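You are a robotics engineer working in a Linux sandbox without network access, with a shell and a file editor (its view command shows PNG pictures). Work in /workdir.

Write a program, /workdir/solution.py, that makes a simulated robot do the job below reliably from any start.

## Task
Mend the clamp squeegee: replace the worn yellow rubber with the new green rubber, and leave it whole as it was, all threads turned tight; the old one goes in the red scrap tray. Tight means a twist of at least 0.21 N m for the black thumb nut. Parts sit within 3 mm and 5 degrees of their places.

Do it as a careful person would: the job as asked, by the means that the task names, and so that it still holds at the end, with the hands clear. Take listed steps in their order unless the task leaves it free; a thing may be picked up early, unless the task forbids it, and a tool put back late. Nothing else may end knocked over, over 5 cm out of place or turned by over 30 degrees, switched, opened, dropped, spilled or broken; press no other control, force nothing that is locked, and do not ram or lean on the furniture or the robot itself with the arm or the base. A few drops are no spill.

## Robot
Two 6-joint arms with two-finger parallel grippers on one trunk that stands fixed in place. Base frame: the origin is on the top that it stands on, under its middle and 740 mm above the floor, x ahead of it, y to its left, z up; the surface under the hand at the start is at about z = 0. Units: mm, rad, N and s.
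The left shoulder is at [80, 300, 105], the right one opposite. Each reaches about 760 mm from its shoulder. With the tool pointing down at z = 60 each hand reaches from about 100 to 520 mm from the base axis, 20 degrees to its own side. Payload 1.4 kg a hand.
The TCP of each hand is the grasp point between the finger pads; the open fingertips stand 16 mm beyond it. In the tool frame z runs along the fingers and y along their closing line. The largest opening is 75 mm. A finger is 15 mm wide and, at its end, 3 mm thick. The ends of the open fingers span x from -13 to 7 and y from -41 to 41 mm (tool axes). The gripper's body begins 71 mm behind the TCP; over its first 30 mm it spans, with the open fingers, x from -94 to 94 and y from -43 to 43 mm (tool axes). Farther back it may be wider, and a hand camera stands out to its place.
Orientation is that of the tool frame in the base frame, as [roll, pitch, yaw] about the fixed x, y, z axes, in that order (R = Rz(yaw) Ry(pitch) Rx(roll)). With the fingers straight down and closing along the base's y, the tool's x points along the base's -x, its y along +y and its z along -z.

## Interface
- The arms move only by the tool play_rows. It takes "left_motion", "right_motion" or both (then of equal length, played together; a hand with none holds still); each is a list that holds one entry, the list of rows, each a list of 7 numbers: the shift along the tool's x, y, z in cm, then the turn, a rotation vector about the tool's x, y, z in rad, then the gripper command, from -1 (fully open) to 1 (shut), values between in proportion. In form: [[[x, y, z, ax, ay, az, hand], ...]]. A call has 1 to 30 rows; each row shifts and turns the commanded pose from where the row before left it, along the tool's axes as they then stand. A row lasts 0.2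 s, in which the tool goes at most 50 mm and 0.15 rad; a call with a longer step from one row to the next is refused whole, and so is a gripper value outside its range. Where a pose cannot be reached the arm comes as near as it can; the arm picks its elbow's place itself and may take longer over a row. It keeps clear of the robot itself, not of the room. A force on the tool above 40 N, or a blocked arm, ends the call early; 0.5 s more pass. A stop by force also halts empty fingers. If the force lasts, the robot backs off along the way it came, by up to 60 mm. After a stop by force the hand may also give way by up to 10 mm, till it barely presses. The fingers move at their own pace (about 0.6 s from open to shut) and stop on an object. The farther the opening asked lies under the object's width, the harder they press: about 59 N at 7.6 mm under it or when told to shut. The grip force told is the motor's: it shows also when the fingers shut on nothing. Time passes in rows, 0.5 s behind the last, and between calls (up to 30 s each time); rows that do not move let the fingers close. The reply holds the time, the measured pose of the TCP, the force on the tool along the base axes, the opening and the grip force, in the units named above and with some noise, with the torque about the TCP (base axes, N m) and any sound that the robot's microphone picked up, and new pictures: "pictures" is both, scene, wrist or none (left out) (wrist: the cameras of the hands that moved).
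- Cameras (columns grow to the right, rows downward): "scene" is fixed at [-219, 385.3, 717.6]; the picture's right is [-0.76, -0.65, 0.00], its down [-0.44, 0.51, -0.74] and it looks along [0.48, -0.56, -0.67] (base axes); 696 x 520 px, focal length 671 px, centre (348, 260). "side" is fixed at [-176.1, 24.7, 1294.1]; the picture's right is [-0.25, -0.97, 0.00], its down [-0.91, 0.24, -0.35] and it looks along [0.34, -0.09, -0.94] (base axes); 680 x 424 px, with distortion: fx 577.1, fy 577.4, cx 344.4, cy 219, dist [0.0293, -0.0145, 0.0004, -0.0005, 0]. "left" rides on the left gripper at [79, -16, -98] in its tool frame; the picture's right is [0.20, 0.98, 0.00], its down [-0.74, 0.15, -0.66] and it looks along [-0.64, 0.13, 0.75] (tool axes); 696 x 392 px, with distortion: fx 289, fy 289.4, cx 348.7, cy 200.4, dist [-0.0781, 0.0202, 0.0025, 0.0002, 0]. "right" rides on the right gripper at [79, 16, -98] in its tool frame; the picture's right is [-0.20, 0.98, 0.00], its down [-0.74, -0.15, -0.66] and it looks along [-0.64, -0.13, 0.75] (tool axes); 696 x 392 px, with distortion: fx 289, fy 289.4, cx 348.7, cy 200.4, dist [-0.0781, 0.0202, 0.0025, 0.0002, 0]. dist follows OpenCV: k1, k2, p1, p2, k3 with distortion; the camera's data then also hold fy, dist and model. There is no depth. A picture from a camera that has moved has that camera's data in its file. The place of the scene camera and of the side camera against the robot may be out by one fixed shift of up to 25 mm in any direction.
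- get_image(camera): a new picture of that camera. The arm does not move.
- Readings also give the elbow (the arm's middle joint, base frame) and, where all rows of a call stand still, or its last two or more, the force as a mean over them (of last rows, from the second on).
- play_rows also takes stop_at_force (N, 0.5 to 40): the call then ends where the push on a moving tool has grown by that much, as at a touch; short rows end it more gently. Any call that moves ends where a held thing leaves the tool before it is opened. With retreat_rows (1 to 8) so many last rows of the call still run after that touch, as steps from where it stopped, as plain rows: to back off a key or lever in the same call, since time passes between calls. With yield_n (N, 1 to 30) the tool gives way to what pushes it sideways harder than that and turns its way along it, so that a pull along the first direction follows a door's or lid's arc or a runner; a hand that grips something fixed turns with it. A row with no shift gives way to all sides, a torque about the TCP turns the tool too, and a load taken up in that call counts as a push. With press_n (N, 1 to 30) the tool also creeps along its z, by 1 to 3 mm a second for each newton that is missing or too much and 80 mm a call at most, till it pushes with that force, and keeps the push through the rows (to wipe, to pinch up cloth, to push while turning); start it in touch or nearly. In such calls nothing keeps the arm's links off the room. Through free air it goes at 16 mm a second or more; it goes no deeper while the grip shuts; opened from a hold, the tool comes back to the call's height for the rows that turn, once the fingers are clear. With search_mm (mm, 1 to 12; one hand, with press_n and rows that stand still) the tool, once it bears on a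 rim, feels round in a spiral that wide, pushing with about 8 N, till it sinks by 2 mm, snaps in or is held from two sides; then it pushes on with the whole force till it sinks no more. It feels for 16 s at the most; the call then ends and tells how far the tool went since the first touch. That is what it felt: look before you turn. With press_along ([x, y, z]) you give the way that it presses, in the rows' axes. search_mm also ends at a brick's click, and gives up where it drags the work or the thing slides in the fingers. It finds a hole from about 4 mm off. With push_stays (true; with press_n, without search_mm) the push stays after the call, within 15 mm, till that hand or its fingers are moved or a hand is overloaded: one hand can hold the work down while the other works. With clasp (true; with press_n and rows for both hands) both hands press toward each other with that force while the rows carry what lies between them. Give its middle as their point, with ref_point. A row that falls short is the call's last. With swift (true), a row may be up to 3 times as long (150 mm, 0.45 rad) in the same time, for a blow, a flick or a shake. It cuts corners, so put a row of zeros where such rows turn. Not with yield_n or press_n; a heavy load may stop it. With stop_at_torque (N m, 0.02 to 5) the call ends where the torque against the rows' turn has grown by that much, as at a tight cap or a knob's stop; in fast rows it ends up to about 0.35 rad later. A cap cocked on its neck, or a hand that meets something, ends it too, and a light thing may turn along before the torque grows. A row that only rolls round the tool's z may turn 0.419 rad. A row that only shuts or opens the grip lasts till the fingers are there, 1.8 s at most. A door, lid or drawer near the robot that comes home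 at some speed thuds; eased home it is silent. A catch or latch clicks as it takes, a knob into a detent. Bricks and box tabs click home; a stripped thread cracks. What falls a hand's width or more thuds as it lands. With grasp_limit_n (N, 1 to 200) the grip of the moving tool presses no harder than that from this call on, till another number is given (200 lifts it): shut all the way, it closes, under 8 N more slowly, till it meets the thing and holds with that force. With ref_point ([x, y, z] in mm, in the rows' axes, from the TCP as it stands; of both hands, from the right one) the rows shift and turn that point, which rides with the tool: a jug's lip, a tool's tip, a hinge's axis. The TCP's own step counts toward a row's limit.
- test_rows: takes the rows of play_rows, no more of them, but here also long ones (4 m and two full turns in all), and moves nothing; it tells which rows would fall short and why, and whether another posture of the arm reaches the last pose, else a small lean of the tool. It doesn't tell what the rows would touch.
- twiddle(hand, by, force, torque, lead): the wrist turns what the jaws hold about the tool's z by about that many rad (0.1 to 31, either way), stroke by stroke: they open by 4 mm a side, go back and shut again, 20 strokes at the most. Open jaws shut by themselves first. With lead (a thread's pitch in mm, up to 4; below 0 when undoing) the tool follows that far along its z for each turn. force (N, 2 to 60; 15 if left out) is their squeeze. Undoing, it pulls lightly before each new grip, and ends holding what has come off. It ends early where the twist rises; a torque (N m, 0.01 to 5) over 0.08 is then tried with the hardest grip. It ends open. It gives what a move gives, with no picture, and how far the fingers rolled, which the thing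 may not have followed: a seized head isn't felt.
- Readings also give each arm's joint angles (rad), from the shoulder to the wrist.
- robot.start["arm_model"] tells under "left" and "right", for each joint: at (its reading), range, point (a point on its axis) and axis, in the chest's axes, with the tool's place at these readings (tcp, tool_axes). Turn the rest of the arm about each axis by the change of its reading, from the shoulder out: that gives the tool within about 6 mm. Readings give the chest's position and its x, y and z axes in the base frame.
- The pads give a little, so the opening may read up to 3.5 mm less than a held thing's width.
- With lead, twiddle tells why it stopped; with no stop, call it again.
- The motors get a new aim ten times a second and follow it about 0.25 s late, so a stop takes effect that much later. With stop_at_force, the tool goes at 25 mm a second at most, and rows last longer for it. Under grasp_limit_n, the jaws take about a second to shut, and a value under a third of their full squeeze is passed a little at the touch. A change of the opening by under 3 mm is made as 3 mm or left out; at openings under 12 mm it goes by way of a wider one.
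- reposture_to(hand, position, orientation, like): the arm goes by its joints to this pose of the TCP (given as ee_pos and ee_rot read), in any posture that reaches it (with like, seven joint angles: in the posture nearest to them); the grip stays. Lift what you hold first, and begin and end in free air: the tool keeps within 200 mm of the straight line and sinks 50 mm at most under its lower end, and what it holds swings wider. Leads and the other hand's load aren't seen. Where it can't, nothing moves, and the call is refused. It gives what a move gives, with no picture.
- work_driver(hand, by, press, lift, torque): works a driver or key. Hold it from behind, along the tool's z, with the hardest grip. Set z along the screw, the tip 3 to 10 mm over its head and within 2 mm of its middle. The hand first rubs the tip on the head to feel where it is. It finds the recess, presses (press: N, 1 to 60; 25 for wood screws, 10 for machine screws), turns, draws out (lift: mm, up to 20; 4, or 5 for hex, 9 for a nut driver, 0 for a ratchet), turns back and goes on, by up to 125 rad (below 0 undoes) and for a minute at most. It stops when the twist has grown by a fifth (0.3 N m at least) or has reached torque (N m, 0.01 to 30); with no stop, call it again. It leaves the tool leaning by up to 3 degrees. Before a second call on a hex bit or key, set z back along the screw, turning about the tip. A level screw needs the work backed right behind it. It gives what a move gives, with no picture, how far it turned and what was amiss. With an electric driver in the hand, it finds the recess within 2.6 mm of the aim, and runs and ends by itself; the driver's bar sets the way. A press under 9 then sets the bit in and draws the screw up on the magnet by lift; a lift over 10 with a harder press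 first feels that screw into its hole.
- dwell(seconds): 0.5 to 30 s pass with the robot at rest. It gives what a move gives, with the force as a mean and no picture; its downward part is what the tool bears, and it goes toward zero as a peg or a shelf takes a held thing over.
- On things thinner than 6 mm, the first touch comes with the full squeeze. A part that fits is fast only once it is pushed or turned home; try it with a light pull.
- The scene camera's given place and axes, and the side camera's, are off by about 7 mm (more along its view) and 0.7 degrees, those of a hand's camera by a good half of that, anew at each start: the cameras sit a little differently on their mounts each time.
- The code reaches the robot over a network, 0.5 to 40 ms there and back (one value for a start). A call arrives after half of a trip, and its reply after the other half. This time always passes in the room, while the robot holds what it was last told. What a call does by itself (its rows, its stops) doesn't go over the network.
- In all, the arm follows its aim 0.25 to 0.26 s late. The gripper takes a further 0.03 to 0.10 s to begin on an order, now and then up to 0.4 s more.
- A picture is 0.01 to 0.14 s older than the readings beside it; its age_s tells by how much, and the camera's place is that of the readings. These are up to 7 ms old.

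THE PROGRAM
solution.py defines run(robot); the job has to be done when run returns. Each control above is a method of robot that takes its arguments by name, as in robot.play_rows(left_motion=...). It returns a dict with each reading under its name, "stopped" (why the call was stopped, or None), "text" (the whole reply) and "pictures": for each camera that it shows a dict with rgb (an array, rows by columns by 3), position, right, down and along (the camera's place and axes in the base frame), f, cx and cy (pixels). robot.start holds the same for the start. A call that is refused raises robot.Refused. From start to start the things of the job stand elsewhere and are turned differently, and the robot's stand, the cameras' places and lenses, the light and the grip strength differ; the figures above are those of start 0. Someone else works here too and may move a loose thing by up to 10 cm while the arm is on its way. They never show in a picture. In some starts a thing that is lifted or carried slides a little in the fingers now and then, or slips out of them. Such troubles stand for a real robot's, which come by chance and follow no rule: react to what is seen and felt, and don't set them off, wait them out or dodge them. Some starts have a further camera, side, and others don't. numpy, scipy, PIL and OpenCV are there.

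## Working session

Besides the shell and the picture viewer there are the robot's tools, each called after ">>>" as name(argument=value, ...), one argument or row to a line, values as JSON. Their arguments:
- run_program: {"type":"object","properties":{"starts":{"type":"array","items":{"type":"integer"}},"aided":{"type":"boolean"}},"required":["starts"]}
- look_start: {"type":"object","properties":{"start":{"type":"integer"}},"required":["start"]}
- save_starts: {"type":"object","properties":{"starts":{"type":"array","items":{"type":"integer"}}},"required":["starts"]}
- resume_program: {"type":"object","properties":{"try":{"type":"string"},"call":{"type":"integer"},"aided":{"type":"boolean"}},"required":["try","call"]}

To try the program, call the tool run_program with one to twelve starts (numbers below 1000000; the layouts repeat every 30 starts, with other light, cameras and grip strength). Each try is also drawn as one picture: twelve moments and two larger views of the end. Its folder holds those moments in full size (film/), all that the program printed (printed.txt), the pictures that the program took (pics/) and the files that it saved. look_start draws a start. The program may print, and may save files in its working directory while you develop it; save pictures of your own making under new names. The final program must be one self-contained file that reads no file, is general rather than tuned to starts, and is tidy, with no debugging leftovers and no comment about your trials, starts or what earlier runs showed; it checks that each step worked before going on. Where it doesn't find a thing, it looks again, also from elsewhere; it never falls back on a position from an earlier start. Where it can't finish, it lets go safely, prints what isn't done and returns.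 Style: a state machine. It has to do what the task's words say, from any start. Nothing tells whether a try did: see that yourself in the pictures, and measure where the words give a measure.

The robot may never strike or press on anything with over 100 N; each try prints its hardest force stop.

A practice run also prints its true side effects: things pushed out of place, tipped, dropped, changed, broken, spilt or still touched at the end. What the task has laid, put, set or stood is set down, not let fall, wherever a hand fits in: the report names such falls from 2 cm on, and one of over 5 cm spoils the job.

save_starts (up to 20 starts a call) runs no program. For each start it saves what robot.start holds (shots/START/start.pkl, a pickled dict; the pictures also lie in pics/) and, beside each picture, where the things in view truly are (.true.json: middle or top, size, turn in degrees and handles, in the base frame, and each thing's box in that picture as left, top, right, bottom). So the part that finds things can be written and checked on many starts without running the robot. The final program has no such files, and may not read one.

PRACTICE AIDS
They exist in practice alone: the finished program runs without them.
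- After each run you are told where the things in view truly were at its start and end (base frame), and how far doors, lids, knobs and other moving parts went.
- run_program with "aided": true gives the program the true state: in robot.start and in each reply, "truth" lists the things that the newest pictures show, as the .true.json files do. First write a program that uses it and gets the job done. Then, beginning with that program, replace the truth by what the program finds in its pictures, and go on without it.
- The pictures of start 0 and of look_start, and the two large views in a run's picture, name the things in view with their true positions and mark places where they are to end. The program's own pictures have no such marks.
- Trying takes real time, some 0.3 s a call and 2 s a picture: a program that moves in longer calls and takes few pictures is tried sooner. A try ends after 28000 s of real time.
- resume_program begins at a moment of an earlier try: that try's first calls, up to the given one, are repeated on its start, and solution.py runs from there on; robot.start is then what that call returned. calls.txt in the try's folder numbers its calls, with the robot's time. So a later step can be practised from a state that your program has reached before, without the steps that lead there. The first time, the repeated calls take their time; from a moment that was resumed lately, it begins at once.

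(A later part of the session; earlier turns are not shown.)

```bash
cd /workdir && sed -n 400,800p solution.py
```

```text
    def judge(self, points, kinds, fitting):
        """Its ends or holes have to fit as well as its sides, or a shift along it would pass unnoticed."""
        fits = shares(np.where(abs(points[:, 1]) > self.corners[:, 1].max() - 4, 'end', kinds), fitting)
        along = [fits[kind] for kind in ('end', 'hole') if kind in fits] or [GOOD]
        return min(fits.get('side', 0), 0.7 * max(along) + 0.3 * min(along))


class Board(Thing):
    def __init__(self):
        face = rectangle(*BOARD_SIZE, BOARD_TOP)
        cleats = [box(x0, x1, side * y0, side * y1, BOARD_TOP, 15) for side in (-1, 1)
                  for x0, x1, y0, y1 in ((-26.5, -16.5, 65, 95), (35, 85, 101.5, 111.5))]
        rests = [box(x - 4, x + 4, 305, 345, BOARD_TOP, PLATE_TOP) for x in (-60, 20)]
        super().__init__('board', at(), [('wood', face)],
                         [Shape(face, 'wood', 'mat', 0.4), *map(Shape, cleats + rests)])

    def spread(self, *deviations):
        """The board is the frame of all places, so there is no doubt about its own."""
        return super().spread(0, 0, 0, 0)

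    def judge(self, points, kinds, fitting):
        return fitting.mean()


class Handle(Thing):
    def __init__(self):
        studs = [Shape(cylinder(0, y, PLATE_TOP, STUD_TOP, 2.8)) for y in STUDS]
        super().__init__('handle', at(), [('brown', rectangle(49, 90, -100, 100, 35))], [
            Shape(box(48.7, 89.6, -99.7, 99.7, 18.5, 38.4, 6.6), 'brown', '~brown', 1.2),
            Shape(rectangle(-15, 90, -100, 100, PLATE_TOP - 0.2), 'metal', '~metal'),
            Shape(box(-15, 90, -100, 100, BOARD_TOP, PLATE_TOP)), Shape(box(50, 91, -99, 99, 16, 25)), *studs])

    def judge(self, points, kinds, fitting):
        """Its ends melt into the cleats that hold it."""
        return fitting.mean()


class Tray(Thing):
    def __init__(self):
        walls = [box(*extent, 0, 21.5) for side in (-1, 1)
                 for extent in ((side * 50, side * 54, -122, 122), (-52, 52, side * 120, side * 124))]
        super().__init__('scrap tray', at(-20, -270, BOARD_TOP, -np.pi / 2),
                         [('red', rectangle(-55, 55, -125, 125, 16))],
                         [Shape(box(-55.2, 55.2, -125.3, 125.3, 0, 22, 3.4), 'red', '~red', 1.4, hollow=True),
                          Shape(box(-52, 52, -122, 122, 1, TRAY_FLOOR)), *map(Shape, walls)])


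class Part(Thing):
    """A thing to pick up; its origin is on its underside, in the middle between its holes.

    `grasp` is the tool's pose on it for fitting it, and `parking` where it is laid aside if there is room.
    """
    stud = 0.0   # where along the handle its origin belongs
    squeeze = HARDEST
    thickness: float
    breadth: float

    def span(self, grasp):
        """The opening that the fingers read when they hold it so: across its faces or across its edges."""
        return (self.thickness if abs(grasp[2, 1]) > 0.7 else self.breadth) - 1

    def is_held_by_faces(self):
        return abs(self.pose[1, 2]) > 0.7

    def grasps(self):
        """The ways to hold it as it lies, each with how far it falls short of the best."""
        raise NotImplementedError

    def set_on(self, place):
        """The poses, best first, in which its holder may let go of it for it to end up on that place."""
        raise NotImplementedError

    def conform(self, opening):
        """Take the shape and the pose that it has between fingers this far apart."""

    def slides(self):
        """The poses to which it may have slid between the fingers."""
        if self.is_held_by_faces():   # it is seen too nearly edge-on to tell
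            return [self.pose]
        shifts = [*map(at, (0, -7, 7, -16, 16, -26, 26)), at(z=6), *map(leaned, (-0.2, 0.2, -0.45, 0.45))]
        return [shift @ self.pose for shift in shifts]


class Strip(Part):
    """A flat strip with two holes. It may lie flat, lean on something or stand on a long edge."""
    holes = [(0, y, 0) for y in STUDS]
    PINCH = 8.0   # how far beyond the TCP the pads bear on it

    def __init__(self, name, pose, material, edges, thickness):
        self.material, self.thickness, self.breadth = material, thickness, edges[1] - edges[0]
        self.middle = at(np.mean(edges), 0, thickness / 2)
        super().__init__(name, pose, [(material, rectangle(*edges, -100, 100, thickness))], self.outlines(*edges))
        self.postures = [at(yaw=yaw) @ leaned(roll * DEG) for roll in (0, 30, -30, 60, -60, 89, -89)
                         for yaw in ((0, np.pi) if sum(edges) else (0,))]

    def outlines(self, *edges):
        raise NotImplementedError

    def hole_outlines(self, material, noise):
        return [Shape(circle(0, y, z, 3.7)[::way], 'any', material, noise, 'hole')
                for y in STUDS for z, way in ((self.thickness, 1), (0, -1))]

    def leeway(self, posture):
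        return 6, 8, 7, 3

    def face_up(self, pose):
        return pose if pose[2, 2] > 0 else pose @ from_twist([0, 0, self.thickness, np.pi, 0, 0])

    def grasps(self):
        """Grips across its edges or, where it is steep, across its faces, which square up to the pads."""
        roll, choices = np.arctan2(-self.pose[2, 0], self.pose[2, 2]), []
        by_edges = 0, self.grasp[2, 3] - self.thickness / 2, 0.78 * self.thickness / self.breadth
        by_faces = -np.copysign(np.pi / 2, roll), self.breadth / 2, 0.7
        for turn, reach, most_skew in (by_edges, by_faces):
            for skew in {np.clip(roll + turn, -lean, lean) - roll - turn for lean in (0.7, 0.5, 0.25, 0)}:
                pinch = self.middle @ leaned(turn) @ at(z=reach - self.PINCH) @ leaned(skew)
                choices += [(4 * abs(turn) + 6 * abs(skew) / most_skew + abs(y) / 15 + yaw / 9 + 1.5 * rise,
                             pinch @ at(0, y - 5, self.PINCH + rise, np.pi / 2 + yaw) @ DOWN)
                            for y, yaw, rise in product(range(-60, 61, 15), (0, np.pi), (0, 2, 4)) if abs(skew) < most_skew]
        return choices

    def can_be_fitted_with(self, grasp):
        miss = to_twist(inv(self.grasp) @ grasp)
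        return norm(miss[:3]) < 3 and norm(miss[3:]) < 0.15

    def set_on(self, place):
        """Held by its faces, it is stood on its lower edge, leaning so that it falls flat."""
        if not self.is_held_by_faces():
            return [place]
        side = np.sign(self.pose[2, 0])
        edge = at(self.middle[0, 3] + side * self.breadth / 2)
        return [place @ edge @ leaned(side * (np.arctan2(self.breadth, self.thickness) - 0.28)) @ inv(edge)]

    def conform(self, opening):
        by_faces = opening < self.breadth - 6
        half = np.clip(np.inf if by_faces else opening + self.give, self.breadth - 4, self.breadth) / 2
        self.shapes = self.outlines(self.middle[0, 3] - half, self.middle[0, 3] + half)
        if self.holder:
            across = self.pose[:3, 2 if by_faces else 0]
            turn = from_twist([0, 0, self.PINCH, *np.cross(across, [0, np.sign(across[1]), 0])])
            squared = turn @ at(z=-self.PINCH) @ self.pose
            self.pose = at(y=-(squared @ self.middle)[1, 3]) @ squared


class Rubber(Strip):
    grasp, squeeze, give = at(-10, -5, 16.5, np.pi / 2) @ DOWN, 20, 0.15
    parking = at(-100, 145, BOARD_TOP)

    def __init__(self, name, pose, colour):
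        super().__init__(name, pose, colour, (-35, 15), 9)

    def outlines(self, *edges):
        colour = self.material
        return [Shape(box(*edges, -100, 100, 0, 9), colour, '~' + colour), *self.hole_outlines(colour, 0.8)]


class Bar(Strip):
    grasp, give = at(0, -5, 17.5, np.pi / 2) @ DOWN, 3.5
    parking = at(-20, -165, BOARD_TOP, -np.pi / 2)

    def __init__(self):
        super().__init__('clamp bar', at(z=RUBBER_TOP), 'metal', (-14, 14), 12)
        self.marks += [('greyish', rectangle(-14, 14, -100, 100, 12)), ('metal', rectangle(-6, 6, -100, 100, 28))]

    def outlines(self, *edges):
        flanks = [apply(self.middle @ leaned(side * np.pi / 2), rectangle(-6, 6, -100, 100, 13.8)) for side in (-1, 1)]
        faces = [Shape(face, 'metal') for face in (rectangle(*edges, -100, 100, 11.8), *flanks)]
        return [Shape(box(*edges, -100, 100, 0, 12), 'any'), *faces, *self.hole_outlines('greyish', 0.5)]

    def showing(self, eye, up):
        """A face does not show while it mirrors the board, nor the whole body while that lies flat."""
        body, *faces = self.shapes
        bright = [face for face in faces if (2 * (face.normal @ eye) * face.normal - eye) @ up > 0]
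        return bright + [body] * int(up[2] < np.cos(20 * DEG))


class Nut(Part):
    """A knurled disc on a narrow hub. It may lie upright, upside down, aslant or on its rim."""
    thickness, breadth = 16.4, 27.8
    holes, middle, grasp = [(0, 0, 0)], at(z=10.2), at(-3.5, 0, 19.5) @ DOWN
    postures = [at(yaw=yaw * DEG) @ leaned(tilt * DEG) for tilt, step in ((0, 360), (180, 360), (90, 36), (40, 60), (140, 60))
                for yaw in range(0, 360, step)]

    def __init__(self, name, stud):
        marks = [(material, circle(0, 0, 12, 15)) for material in ('~wood', 'black')]
        super().__init__(name, at(0, stud, BAR_TOP), marks, [
            Shape(cylinder(0, 0, 4.7, 15.7, 13.7), 'any', 'lighter', 1.2),
            Shape(cylinder(0, 0, 0.2, 4.7, 7), 'any', 'lighter', 1.2, 'hub'),
            Shape(circle(0, 0, 15.9, 13.5), 'dark', noise=0.8),
            Shape(circle(0, 0, 4.6, 13.5)[::-1], 'dark', noise=0.8),
            Shape(circle(0, 0, 16, 3.15), 'any', 'lighter', kind='hole'),
            Shape(circle(0, 0, 1.1, 3.15)[::-1], 'any', 'lighter', kind='hole', hollow=True)])
        self.stud, self.parking = stud, at(-70, stud / 2 - 15, BOARD_TOP)

    def leeway(self, posture):
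        return 6, 2 + 3 * slant_of(posture), 1 + 10 * slant_of(posture), 15

    def showing(self, eye, up):
        """Its hole is not dark where one looks through it."""
        return [shape for shape in self.shapes if shape.kind != 'hole' or norm(eye[:2]) > 0.22 * abs(eye[2])]

    def judge(self, points, kinds, fitting):
        """Part of a nut's rim may melt into its shadow; its hole or its hub tells it from a shadow."""
        fits = shares(kinds, fitting)
        if 'hole' in fits:
            return min(fits['hole'], fitting.mean() + 0.1)
        return min(fits.get('hub', 0.9 * fitting.mean() ** 3), fitting.mean())

    def flipped(self):
        """Its place if it were the other way up."""
        middle = self.place() @ self.middle
        return self.resting(middle @ leaned(np.pi), *middle[:2, 3], self.bottom())

    def grasps(self):
        """Grips across the rim, or across the faces in case it has rolled up to something.

        A grip that leans the way the nut is tipped leaves more room to right it.
        """
        middle, axis, turns = (self.pose @ self.middle)[:3, 3], self.pose[:3, 2], []
        for yaw in np.arctan2(axis[1], axis[0]) + np.arange(0, 360, 180 if norm(axis[:2]) > 0.25 else 15) * DEG:
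            for lean in (-0.35, 0, 0.3, LEANS[1]):
                lean_to_right = lean - tipped(at(yaw=-yaw) @ self.pose)
                left_over = abs(np.clip(lean_to_right, *LEANS) - lean_to_right)
                turns.append((20 * left_over + 9 * abs(lean), at(yaw=yaw) @ leaned(lean)))
            if abs(axis[2]) < 0.25:
                turns.append((14, at(*-2 * axis, yaw + np.pi / 2)))
        return [(cost + rise / 2, inv(self.pose) @ at(*middle + [0, 0, rise]) @ turn @ inv(self.middle) @ self.grasp)
                for (cost, turn), rise in product(turns, (0, 2, 4, 6))]

    def can_be_fitted_with(self, grasp):
        return tilt_of(grasp @ DOWN) < 8 * DEG

    def set_on(self, place):
        """It is set as nearly upright as the hand can lean."""
        roll, lean = 0, np.clip(-tipped(DOWN @ self.pose), *LEANS)
        if self.is_held_by_faces():
            roll, lean = np.copysign(0.5, self.pose[1, 2]), 0
        posture = from_twist([0, 0, 0, roll, lean, 0]) @ DOWN @ self.pose
        yaws = self.holder.bearing(place) + np.linspace(-1.9, 1.9, 21)
        yaws = yaws[np.argsort(0.1 * abs(yaws - yaws.mean()) + abs(lean * np.cos(yaws)))]
        return [self.resting(at(yaw=yaw) @ posture, *place[:3, 3]) for yaw in yaws]


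# ---------------------------------------------------------------- the arms

class Chain:
    """The joints of one arm, as the robot describes them."""

    def __init__(self, model, chest):
        self.used = [i for i, axis in enumerate(model['axis']) if norm(axis) > 0.5]
        self.home = np.array(model['at'])[self.used]
        self.low, self.high = np.array(model['range'])[self.used].T + [[0.045], [-0.045]]
        self.points = apply(chest, np.array(model['point'])[self.used])
        axes = np.array(model['axis'])[self.used] @ chest[:3, :3].T
        self.axes = unit(axes)
        tool_axes = Rotation.from_matrix(np.array(model['tool_axes']).T).as_matrix()
        self.tool = chest @ rigid(model['tcp'], tool_axes)

    def narrow(self, joint, reading):
        """Keep a joint short of a reading at which it has met its end."""
        if abs(reading - self.low[joint]) < 0.12:
            self.low[joint] = reading + 0.025
        if abs(reading - self.high[joint]) < 0.12:
            self.high[joint] = reading - 0.025

    def forward(self, joints, with_jacobian=False):
        pose, axes, points = np.eye(4), [], []
        for axis, point, turn in zip(self.axes, self.points, joints - self.home):
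            axes.append(pose[:3, :3] @ axis)
            points.append(apply(pose, point))
            rotation = cv2.Rodrigues(axis * turn)[0]
            pose = pose @ rigid(point - rotation @ point, rotation)
        pose = pose @ self.tool
        if with_jacobian:
            return pose, np.c_[np.cross(axes, pose[:3, 3] - np.array(points)), axes].T
        return pose

    def inverse(self, goal, joints, offsets=0.0):
        """Joint readings for a pose; at a joint's limit the tool leans rather than miss the place."""
        weight = np.array([1, 1, 1, 40, 40, 40])
        for _ in range(40):
            pose, jacobian = self.forward(joints + offsets, True)
            turn = Rotation.from_matrix(goal[:3, :3] @ pose[:3, :3].T).as_rotvec()
            error = np.r_[goal[:3, 3] - pose[:3, 3], turn] * weight
            free = np.ones(6, bool)
            for _ in range(2):
                part = jacobian * weight[:, None] * free
                step = np.linalg.solve(part.T @ part + 4 * np.eye(6), part.T @ error)
                free = ~(((joints <= self.low) & (step < 0)) | ((joints >= self.high) & (step > 0)))
            joints = np.clip(joints + step / max(1, abs(step).max() / 0.25), self.low, self.high)
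            if abs(step).max() < 2e-5:
                break
        return joints


# The outline of the finger on the tool's +y side, y counted from its pad.
FINGER = np.array([[-43.1, 1.66, -27.35], [-7.1, -0.19, 13.56], [4.59, 0.32, 15.41],
                   [5.75, 2.74, 14.96], [5.95, 7.5, -12.71], [6.12, 25.0, -55.0]])
FINGER_ROOT = np.array([[7.0, 27.0, -58.0], [7.0, 28.0, -75.0], [-60.0, 0.0, -75.0]])
HAND_BODY = box(-94, 94, -43, 43, -150, -71)
FULL_OPENING = 75.0
SHIVER, ELBOW_ROOM = np.array([1, 1, -1, 1, 1, 1]), np.array([0, 0, 0.02, 0, 0, 0])
FELL_SHORT = 'fell short of its aim'


def fingers(points, opening):
    """Points of one finger, placed on both."""
    return [(points + [0, opening / 2, 0]) * [1, side, 1] for side in (-1, 1)]


def hand_points(opening):
    """Points on the fingers' edges, the hand's heel and its camera, which are what may run into things."""
    edge = np.vstack([[-92, 0, -52], FINGER[0], [-11, 0, 16], [6, 0, 16], FINGER[3:]])
    heel = [(x, y, -52) for x in (-92, -84) for y in range(-45, 46, 9)]
    camera = [(x, y, z) for x, z in ((88, -93), (102, -107)) for y in range(-30, 31, 10)]
    return np.vstack([*fingers(np.vstack(np.linspace(edge[:-1], edge[1:], 10)), opening), heel, camera])


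class Arm:
    """One arm: where its tool truly is on the board, and how to bring it somewhere else.

    `errors` holds the six joints' offsets from their readings, then the board's x, y, z and yaw
    in the base frame. `lag` is how far each joint's command is ahead of the joint by friction.
    """
    ERROR_START = np.r_[np.full(6, 2.5 * DEG), 20, 20, 1.5, 2 * DEG]
    ERROR_DRIFT = np.r_[np.array([0.2, 0.1, 0.1, 0.12, 0.15, 0.1]) * DEG, 0.1, 0.1, 0.1, 0]

    def __init__(self, robot, side):
        self.robot, self.side = robot, side
        start = robot.start
        self.chain = Chain(start['arm_model'][side], rigid(start['chest position'], np.array(start['chest axes']).T))
        self.assume_board(at())
        self.friction = np.array([0.25, 0.55, 0.47, 0.3, 0.32, 0.38]) * DEG
        self.lag, self.unsure = np.zeros(6), 30.0
        self.opening = FULL_OPENING
        self.note(start)
        self.command = self.plan = self.rest = self.sighted_at = self.joints
        self.load, self.gain = None, np.ones(3)
        self.mount = inv(self.chain.forward(self.joints)) @ View(start['pictures'][side]).told_pose

    def note(self, reply):
        """Take in the readings of a reply."""
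        def reading(name):
            return np.array(reply[f'{self.side}_{name}'])
        pose = rigid(reading('ee_pos'), Rotation.from_euler('xyz', reading('ee_rot')).as_matrix())
        self.joints = self.chain.inverse(pose, reading('joint angles')[self.chain.used])
        self.width, self.force, self.twist = float(reading('grip_width')), reading('ft_force'), reading('moment')[2]
        self.reply = reply
        return reply

    def tool(self, errors=None, joints=None):
        errors = self.errors if errors is None else errors
        joints = self.joints if joints is None else joints
        return inv(at(*errors[6:])) @ self.chain.forward(joints + errors[:6])

    def camera(self):
        return self.tool() @ self.mount

    def joints_for(self, pose, near):
        return self.chain.inverse(at(*self.errors[6:]) @ pose, near, self.errors[:6])

    def aim(self):
        return self.tool(joints=self.plan)

    def assume_board(self, pose):
        self.errors = np.r_[np.zeros(6), pose[:3, 3], yaw_of(pose)]
        self.doubt = np.diag(self.ERROR_START ** 2)

    def grown_doubt(self):
        """The covariance of `errors`, which grows with the way gone since the last picture."""
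        way = norm((self.joints - self.sighted_at) * [1, 1, 1, 1, 1, 0.3])
        return self.doubt + np.diag(np.square(self.ERROR_DRIFT * (0.7 + min(way, 2))))

    def is_out(self):
        return abs(self.plan - self.rest).max() > 0.15

    def grips(self):
        return -4.5 < self.width - self.load.span(inv(self.load.pose)) < 14

    def way_to(self, pose):
        """From the arm's foot to a place, as seen from above."""
        return pose[:2, 3] - apply(inv(at(*self.errors[6:])), self.chain.points[0])[:2]

    def is_handy(self, pose):
        return 150 < norm(self.way_to(pose)) < 440

    def bearing(self, pose):
        """The direction on the board from the arm's foot to a place: the middle of the wrist's range."""
        return np.arctan2(*self.way_to(pose)[::-1])

    def heading(self, pose):
        """A tool pose's yaw, counted so that it does not jump within the wrist's range."""
        return self.bearing(pose) + wrap(yaw_of(pose @ DOWN) - self.bearing(pose))

    def between(self, start, goal, step, turn):
        """Tool poses on the straight way from `start` to `goal`, at most that far apart."""
        ends = [np.r_[pose[:3, 3], self.heading(pose), to_twist(at(yaw=-self.heading(pose)) @ pose @ DOWN)[3:]]
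                for pose in (start, goal)]
        way = ends[1] - ends[0]
        count = int(np.ceil(max(1, norm(way[:3]) / step, norm(way[3:]) / turn)))
        return [at(*row[:4]) @ from_twist([0, 0, 0, *row[4:]]) @ DOWN for row in np.linspace(*ends, count + 1)[1:]]
```

```bash
cd /workdir && sed -n 800,1200p solution.py
```

```text
        return [at(*row[:4]) @ from_twist([0, 0, 0, *row[4:]]) @ DOWN for row in np.linspace(*ends, count + 1)[1:]]

    def reaches(self, pose, lean=1.5 * DEG):
        """Whether the tool gets there, leaning by no more than that.

        It has to stay clear of the robot's body, of the other arm and of the leaflet that leans behind the board.
        """
        if norm(self.way_to(pose)) < 140 or (apply(pose, HAND_BODY) @ [1, 0, -0.85]).max() > 135:
            return False
        near = np.r_[self.bearing(pose) + self.errors[9], self.rest[1:]]
        joints = self.joints_for(pose, near)
        miss = to_twist(inv(pose) @ self.tool(joints=joints))
        sideways = abs(self.chain.forward(joints)[1, 3] - self.chain.points[0, 1])
        if norm(miss[:3]) > 3 or norm(miss[3:]) > lean or sideways > 460:
            return False
        step = to_twist(inv(self.chain.forward(self.command)) @ self.chain.forward(joints + ELBOW_ROOM))
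        return "robot's body" not in self.robot.test_rows(**self.motion([step]))['text']

    def reaches_with_load(self, goal):
        return self.reaches(goal @ inv(self.load.pose))

    def overhang(self, goal):
        """How far the fingertips stand out below the load when that is at its goal."""
        hand = apply(goal @ inv(self.load.pose), hand_points(self.width))
        return max(0.0, apply(goal, self.load.corners)[:, 2].min() - hand[:, 2].min())

    def view(self):
        """The hand camera's picture, with the fingers masked."""
        if self.side not in self.reply['pictures']:
            self.reply = dict(self.reply, pictures=self.robot.get_image(camera=self.side)['pictures'])
        view = View(self.reply['pictures'][self.side], self.gain)
        body = np.array([[7, -70, -66], [7, 0, -66], [7, 70, -66], [7, 70, -95], [7, -70, -95]])
        for outline in [*fingers(np.vstack([FINGER, FINGER_ROOT]), self.width), body]:
            corners = view.project(apply(inv(self.mount), outline)).round().astype(np.int32)
            cv2.fillPoly(view.hidden, [corners], 255)
        view.hidden = cv2.dilate(view.hidden, np.ones((5, 5), np.uint8))
        return view

    def calibrate_colours(self):
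        """Find the gains under which the camera shows the bare part of the board in its own colour."""
        self.gain = np.ones(3)
        view, points = self.view(), apply(inv(self.camera()), grid(BARE_BOARD, BOARD_TOP, 4.0))
        pixels = view.project(points)
        colours = view.colours(pixels)[view.sees(pixels) & (points[..., 2] > 20)]
        wood = colours[colours[:, 0] > colours[:, 1]]
        tints = (wood / (wood[:, 1:2] + 1e-3))[wood[:, 0] < 248]
        if len(tints) > 50:
            self.gain = BOARD_COLOUR / np.median(tints, axis=0) / np.median(wood[:, 1])

    def calibrate_mount(self):
        """Find how the camera sits on the hand from the outline of the fingers."""
        view = self.view()
        view.hidden[:] = 0
        counts = [20, 5, 2, 10, 20]
        piece = np.repeat(np.arange(5), counts)
        share = np.concatenate([np.arange(1, n + 1) / (n + 1) for n in counts])[:, None]
        points, ahead = [np.vstack(fingers(FINGER[piece] + part * np.diff(FINGER, axis=0)[piece], self.width))
                         for part in (share, share + 0.01)]
        sides = np.repeat([-1, 1], len(piece))[:, None]
        scale = np.array([3, 3, 3, 0.003, 0.003, 0.003])
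        told = inv(self.chain.forward(self.joints)) @ view.told_pose

        def pixels(shift, which=points):
            return view.project(apply(inv(told @ from_twist(shift * scale)), which))

        shift = np.zeros(6)
        for window in (28, 16, 8, 4, 3):
            normals = unit(pixels(shift, ahead) - pixels(shift))[:, ::-1] * [1, -1] * sides
            offsets, quality, _ = view.find_edges(pixels(shift), normals, 'black', '~black', window)
            found = pixels(shift) + offsets[:, None] * normals
            for _ in range(4):
                misses = ((pixels(shift) - found) * normals).sum(1)
                slopes = np.array([((pixels(shift + nudge) - pixels(shift)) * normals).sum(1) * 1e3
                                   for nudge in 1e-3 * np.eye(6)])
                weighted = slopes * 2 * (quality > 0.3) / (1 + (4 * misses / window) ** 2) ** 2
                shift = shift - np.linalg.solve(weighted @ slopes.T + np.eye(6), weighted @ misses + shift)
        self.mount = told @ from_twist(shift * scale)
        return np.mean((quality > 0.3) & (abs(misses) < 0.8))

    def motion(self, steps):
        grip = float(np.clip(1 - 2 * self.opening / FULL_OPENING, -1, 1))
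        return {f'{self.side}_motion': [[[*(step * [.1, .1, .1, 1, 1, 1]).tolist(), grip] for step in steps]]}

    def play(self, commands, opening=None, rest=1, look=False, **options):
        """Send the joints through `commands`; returns why the robot stopped early, if it did."""
        self.opening = self.opening if opening is None else opening
        poses = [self.chain.forward(self.command)]
        for last, joints in zip([self.command, *commands], commands):
            twist = to_twist(inv(poses[-1]) @ self.chain.forward(joints)) / (3 if options.get('swift') else 1)
            count = 1 + int(max(norm(twist[:3]) / 46, norm(twist[3:]) / 0.14))
            poses += map(self.chain.forward, np.linspace(last, joints, count + 1)[1:])
        steps = [to_twist(inv(a) @ b) for a, b in zip(poses, poses[1:])] + [np.zeros(6)] * rest
        self.command = commands[-1] if len(commands) else self.command
        for first in range(0, len(steps), 30):
            pictures = 'wrist' if look and first + 30 >= len(steps) else 'none'
            reply = self.note(self.robot.play_rows(**self.motion(steps[first:first + 30]), pictures=pictures, **options))
            for joint, reading in enumerate(self.joints):
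                if f'{joint + 1} at its end' in reply['text']:
                    self.chain.narrow(joint, reading)
            if reply['stopped'] or 'out of reach' in reply['text']:
                self.command = self.joints
                return reply['stopped'] or FELL_SHORT
        return None

    def route(self, goals, step, turn):
        """Commands along straight lines through the goals, ahead by what friction holds back."""
        commands = []
        for start, goal in zip([self.aim(), *goals], goals):
            for pose in self.between(start, goal, step, turn):
                joints = self.joints_for(pose, self.plan)
                self.lag = np.clip(self.lag + 3 * (joints - self.plan), -self.friction, self.friction)
                self.plan = joints
                commands.append(joints + self.lag)
        return commands

    def resync(self, scatter=6.0):
        """In free air, learn from where the joints came to rest where the command stands."""
        share = self.unsure / (self.unsure + scatter)
        self.plan = self.plan + share * (self.joints - self.plan)
        self.command = self.plan + self.lag
        self.unsure *= 1 - share

    def move(self, *goals, step=25.0, turn=0.11, settle=False, free=True, **options):
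        """Go through the goals. To settle, a fading shiver then frees the joints of their friction."""
        before = self.plan
        commands = self.route(goals, step, turn)
        self.unsure += 0.2 + 15 * np.sum((self.plan - before)[:5] ** 2)
        if settle:
            commands += [self.plan + (-1) ** k * size * self.friction * SHIVER
                         for k, size in enumerate(np.linspace(2.6, 0, 10))]
            self.lag = np.zeros(6)
        stopped = self.play(commands, **options)
        if stopped == FELL_SHORT:   # back off, or the next move falls short as well
            way = [before, *commands]
            self.play([way[max(0, norm(way - self.joints).argmin() - 1)]])
        if stopped:
            self.plan, self.lag, self.unsure = self.command, np.zeros(6), 100.0
            if 'stop_at_torque' not in options:
                raise Setback(f'the {self.side} arm {stopped}')
        elif free:
            self.resync(1.0 if settle else 6.0)
        return stopped

    def grip(self, opening, **options):
        self.move(opening=opening, free=False, **options)


# ---------------------------------------------------------------- what the cameras tell

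NARROW, WIDE, WIDEST = (8, 4, 2.5), (20, 12, 6, 3, 2.5), (40, 30, 20, 12, 8, 4, 2.5)   # search windows, pixels
SEARCH_AREA = (-230, 150, -440, 440)
Edges = namedtuple('Edges', 'points pixels normals weights contrast noise kinds')


def spot(sights, marks, area, yaws, cell, count=1):
    """The likeliest poses of a pattern of marks within an area, in the frame of the cameras' poses.

    The pictures are laid flat at each mark's height, and the pattern is tried at every place and yaw.
    """
    reach = int(max(norm(np.array(face)[:, :2]).max() for _, face in marks) / cell) + 8
    xs, ys = [np.arange(low - reach * cell, high + reach * cell, cell) for low, high in (area[:2], area[2:])]
    ground = np.dstack(np.meshgrid(xs, ys))
    plans = []
    for material, face in marks:
        votes, voters = 0, 0
        for view, camera in sights:
            points = apply(inv(camera), np.insert(ground, 2, face[0][2], axis=2))
            pixels = view.project(points)
            shown = view.sees(pixels) & (points[..., 2] > 20)
            votes += shown * (1.3 * looks_like(view.colours(pixels), material) - 0.3)
            voters += shown
        plans.append(np.float32(votes / np.maximum(voters, 1)))
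    best, best_yaw = -np.inf, 0
    for yaw in yaws:
        score = 0
        for plan, (_, face) in zip(plans, marks):
            stencil = np.zeros((2 * reach + 1,) * 2, np.float32)
            cv2.fillPoly(stencil, [np.int32(16 * (apply(at(yaw=yaw), face)[:, :2] / cell + reach))], 1, shift=4)
            rim = cv2.dilate(stencil, np.ones((9, 9), np.uint8)) - stencil
            score += cv2.matchTemplate(plan, stencil - 0.6 * rim, cv2.TM_CCORR) / stencil.sum() / len(marks)
        best, best_yaw = np.maximum(best, score), np.where(score > best, yaw, best_yaw)
    found = []
    for _ in range(count):
        row, column = np.unravel_index(np.argmax(best), best.shape)
        if best[row, column] > 0.1:
            found.append(at(xs[column + reach], ys[row + reach], 0, best_yaw[row, column]))
        cv2.circle(best, (int(column), int(row)), int(18 / cell), -1, -1)
    return found


def footprint(points, margin):
    hull = cv2.convexHull(np.float32(points[:, :2]))
    return cv2.convexHull(np.float32(hull + circle(0, 0, 0, margin)[::3, :2]).reshape(-1, 2))


class Scene:
    """The things on the board, and where they are thought to be."""

    def __init__(self):
        self.board, self.handle, self.tray, self.bar = Board(), Handle(), Tray(), Bar()
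        self.old = Rubber('worn rubber', at(z=PLATE_TOP), 'yellow')
        self.new = Rubber('new rubber', at(-20, 335, PLATE_TOP, np.pi / 2), 'green')
        self.nuts = [Nut('right nut', STUDS[0]), Nut('left nut', STUDS[1])]
        self.things = [self.board, self.handle, self.tray, self.old, self.new, self.bar, *self.nuts]

    def on_studs(self, part):
        holes = apply(inv(self.handle.pose) @ part.place(), part.holes)
        near = np.hypot(holes[:, 0], abs(holes[:, 1]) - STUDS[1]) < 4.5
        return bool(near.all() and holes[:, 2].max() < STUD_TOP - 0.5)

    def riders(self):
        """The parts that go wherever the handle goes."""
        return [part for part in self.things if isinstance(part, Part) and not part.holder and self.on_studs(part)]

    def jostle(self):
        """Allow for the squeegee's play between its cleats after it was touched."""
        self.handle.unsettle(1.2, 0, 0, 0.6)
        for part in self.riders():
            part.unsettle(0.25, 0, 0, 0.15)

    def floor(self, part, points, margin):
        """The height of the highest thing but `part` within `margin` of the points, as seen from above."""
        outline = footprint(points, margin)
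        bodies = [apply(thing.place(), shape.vertices) for thing in self.things if thing is not part
                  for shape in thing.shapes if not shape.hollow]
        return max([0.0] + [body[:, 2].max() for body in bodies
                            if cv2.intersectConvexConvex(outline, cv2.convexHull(np.float32(body[:, :2])))[0] > 0])

    def room(self, part, points):
        return np.min([thing.distance(points) for thing in self.things if thing is not part], axis=0)

    def find_edges(self, view, thing, poses, window):
        """A thing's visible outline points, and the edges that the picture has near them."""
        pieces = [Edges(np.zeros((0, 3)), np.zeros((0, 2)), np.zeros((0, 2)), [], [], [], np.zeros(0, str))]
        for shape in thing.showing(inv(poses[thing])[:3, 3], (inv(poses[thing]) @ poses[self.board])[:3, 2]):
            points, pixels, normals = shape.outline(view, poses[thing])
            if not len(points):
                continue
            shown = view.sees(pixels[None])[0]
            for other, pose in poses.items():
                eye, targets = inv(pose)[:3, 3], apply(inv(pose) @ poses[thing], points)
                if other is thing and shape.solid and shape.inner == 'any':   # no edge shows against more of the same
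                    targets = 2 * targets - eye
                for cover in other.shapes:
                    if cover.solid and cover is not shape and not (shape.hollow and other is thing):
                        shown &= ~cover.covers(eye, targets, -0.4 if other is thing else 0.6)
            if shown.any():
                points, pixels, normals = points[shown], pixels[shown], normals[shown]
                offsets, quality, contrast = view.find_edges(pixels, normals, shape.inner, shape.outer, window)
                weights = quality * (quality > 0.2) / shape.noise ** 2
                pieces.append(Edges(points, pixels + offsets[:, None] * normals, normals, weights, contrast,
                                    [shape.noise] * len(points), [shape.kind] * len(points)))
        return Edges(*map(np.concatenate, zip(*pieces)))


def misfit(view, edges, pose):
    """By how many pixels the points miss their edges, and how that varies with a twist in the camera's axes."""
    seen = apply(pose, edges.points)
    miss, *nudged = [((view.project(seen + nudge) - edges.pixels) * edges.normals).sum(1)
                     for nudge in (0, *1e-3 * np.eye(3))]
    pull = (np.array(nudged) - miss).T * 1e3
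    return miss, np.c_[pull, np.cross(seen, pull)]


class Fit:
    """The `change` of some unknowns that lays outlines best on edges; `root` is a root of their covariance."""

    def __init__(self, root, windows):
        state = np.zeros(len(root))
        for window in windows:
            self.edges = self.measure(root @ state, window)
            trust = 0.15 * np.concatenate([edges.weights for edges in self.edges])
            for tolerance in (window / 2, window / 4, window / 5):
                miss, slopes = map(np.concatenate, zip(*self.linearise(root @ state)))
                slopes = slopes @ root
                weighted = slopes.T * trust / (1 + (miss / max(tolerance, 0.7)) ** 2) ** 2
                information = weighted @ slopes + np.eye(len(root))
                state = state - np.linalg.solve(information, weighted @ miss + state)
        self.change, self.doubt, self.strain = root @ state, root @ np.linalg.solve(information, root.T), state @ state
        self.fitting = [(abs(miss) < 0.5 + 1.5 * edges.noise) & (edges.weights > 0)
                        for edges, (miss, _) in zip(self.edges, self.linearise(self.change))]

    def measure(self, change, window):
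        """The edges near each outline."""
        raise NotImplementedError

    def linearise(self, change):
        """For each outline, by how many pixels its points miss their edges and how that varies with `change`."""
        raise NotImplementedError


class Update(Fit):
    """The arm's errors and all things' poses, fitted to one picture of its hand camera."""

    def __init__(self, scene, arm, view, windows):
        self.scene, self.arm, self.view, self.riders = scene, arm, view, scene.riders()
        self.blocks = {thing: slice(10 + 6 * k, 16 + 6 * k) for k, thing in enumerate(scene.things)}
        doubts = [arm.grown_doubt(), *(thing.doubt for thing in scene.things)]
        super().__init__(block_diag(*map(np.linalg.cholesky, doubts)), windows)
        self.matches = {thing: thing.judge(edges.points, edges.kinds, fitting) if len(fitting) >= ENOUGH_POINTS else 0.0
                        for thing, edges, fitting in zip(scene.things, self.edges, self.fitting)}
        self.missed = [thing for thing, fitting in zip(scene.things, self.fitting)
                       if len(fitting) >= 2 * ENOUGH_POINTS and fitting.mean() < 0.3]
        self.merit = sum(map(sum, self.fitting)) - self.strain

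    @classmethod
    def best(cls, scene, arm, view):
        return max((cls(scene, arm, view, windows) for windows in (NARROW, WIDE)), key=lambda fit: fit.merit)

    def camera(self, change):
        return self.arm.tool(self.arm.errors + change[:10]) @ self.arm.mount

    def poses(self, change):
        poses = {thing: thing.pose @ from_twist(change[block]) for thing, block in self.blocks.items()}
        shift = poses[self.scene.handle] @ inv(self.scene.handle.pose)
        return {thing: shift @ pose if thing in self.riders else pose for thing, pose in poses.items()}

    def in_camera(self, change):
        camera = self.camera(change)
        return {thing: inv(self.arm.mount if thing.holder else camera) @ pose
                for thing, pose in self.poses(change).items()}

    def measure(self, change, window):
        poses = self.in_camera(change)
        return [self.scene.find_edges(self.view, thing, poses, window) for thing in self.scene.things]

    def linearise(self, change):
        camera, poses = self.camera(change), self.in_camera(change)
        motion = np.array([to_twist(inv(camera) @ self.camera(change[:10] + nudge)) for nudge in 1e-5 * np.eye(10)]) * 1e5
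        for thing, edges in zip(self.scene.things, self.edges):
            miss, slope = misfit(self.view, edges, poses[thing])
            slopes = np.zeros((len(miss), len(change)))
            for body in (thing, self.scene.handle) if thing in self.riders else (thing,):
                slopes[:, self.blocks[body]] = slope @ adjoint(poses[body])
            if not thing.holder:
                slopes[:, :10] = -slope @ motion.T
            yield miss, slopes

    def accept(self):
        for thing, match in self.matches.items():
            thing.match, thing.lost = match, match <= FAIR and (thing.lost or thing in self.missed)
        seen = [thing for thing in self.scene.things if thing.seen]
        if any(not thing.holder for thing in seen):
            self.arm.errors, self.arm.doubt = self.arm.errors + self.change[:10], self.doubt[:10, :10]
            self.arm.sighted_at = self.arm.joints
        if any(thing in self.riders for thing in seen):
            seen.append(self.scene.handle)
        for thing, block in self.blocks.items():
            if thing in seen:
                thing.doubt = self.doubt[block, block]
            else:
                self.change[block] = 0
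        for thing, pose in self.poses(self.change).items():
            thing.pose = from_twist(to_twist(pose))


class Trial(Fit):
    """One thing's pose, fitted from a guess to `sights`: pictures with the poses of their cameras."""

    def __init__(self, scene, sights, thing, guess, deviations, windows=WIDE):
        self.scene, self.sights, self.thing, self.guess, self.deviations = scene, sights, thing, guess, deviations
        super().__init__(np.linalg.cholesky(spread(guess, *deviations)), windows)
        self.place = guess @ from_twist(self.change)
        self.matches = [thing.judge(edges.points, edges.kinds, fitting)
                        for edges, fitting in zip(self.edges, self.fitting) if len(fitting) >= ENOUGH_POINTS]
        self.match = np.mean(self.matches or [0])
        odds = 0.87 if slant_of(self.place) > 0.2 else 1
        if isinstance(thing, Part):   # it cannot be sunk into the squeegee or the board, however well it fits there
            body = apply(self.place, np.vstack(np.linspace(thing.corners, thing.corners * [1, -1, 1], 5)))
            strips = [part for part in scene.riders() if isinstance(thing, Nut) and isinstance(part, Strip)]
            self.match *= ramp(min(other.distance(body) for other in (scene.handle, *strips)), -9, -3.5)
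            odds *= ramp(body[:, 2] - BOARD_TOP * over_board(body, 0), -16, -2).min()
        clearness = [edges.contrast @ fitting / (len(fitting) + ENOUGH_POINTS)
                     for edges, fitting in zip(self.edges, self.fitting)]
        self.merit = np.mean(clearness) * (self.match + 0.1) ** 2 * odds

    def edges_at(self, place, window):
        scene, thing = self.scene, self.thing
        places = {other: place if other is thing else other.place() for other in scene.things}
        return [scene.find_edges(view, thing, {other: inv(camera) @ pose for other, pose in places.items()}, window)
                for view, camera in self.sights]

    def measure(self, change, window):
        return self.edges_at(self.guess @ from_twist(change), window)

    def linearise(self, change):
        for (view, camera), edges in zip(self.sights, self.edges):
            pose = inv(camera) @ self.guess @ from_twist(change)
            miss, slope = misfit(view, edges, pose)
            yield miss, slope @ adjoint(pose)

    def nudged(self):
        """The trial anew, after a shift by a few millimetres to where most of the outline lies on edges."""
        guess = max((at(x, y) @ self.place for x, y in product(np.linspace(-6, 6, 9), repeat=2)),
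                    key=lambda place: sum(edges.contrast.sum() for edges in self.edges_at(place, 2)))
        return Trial(self.scene, self.sights, self.thing, guess, self.deviations, NARROW[1:])

    def accept(self):
        thing = self.thing
        thing.pose = from_twist(to_twist(inv(thing.holder.tool()) @ self.place if thing.holder else self.place))
        thing.doubt, thing.match, thing.lost = self.doubt, self.match, False
```

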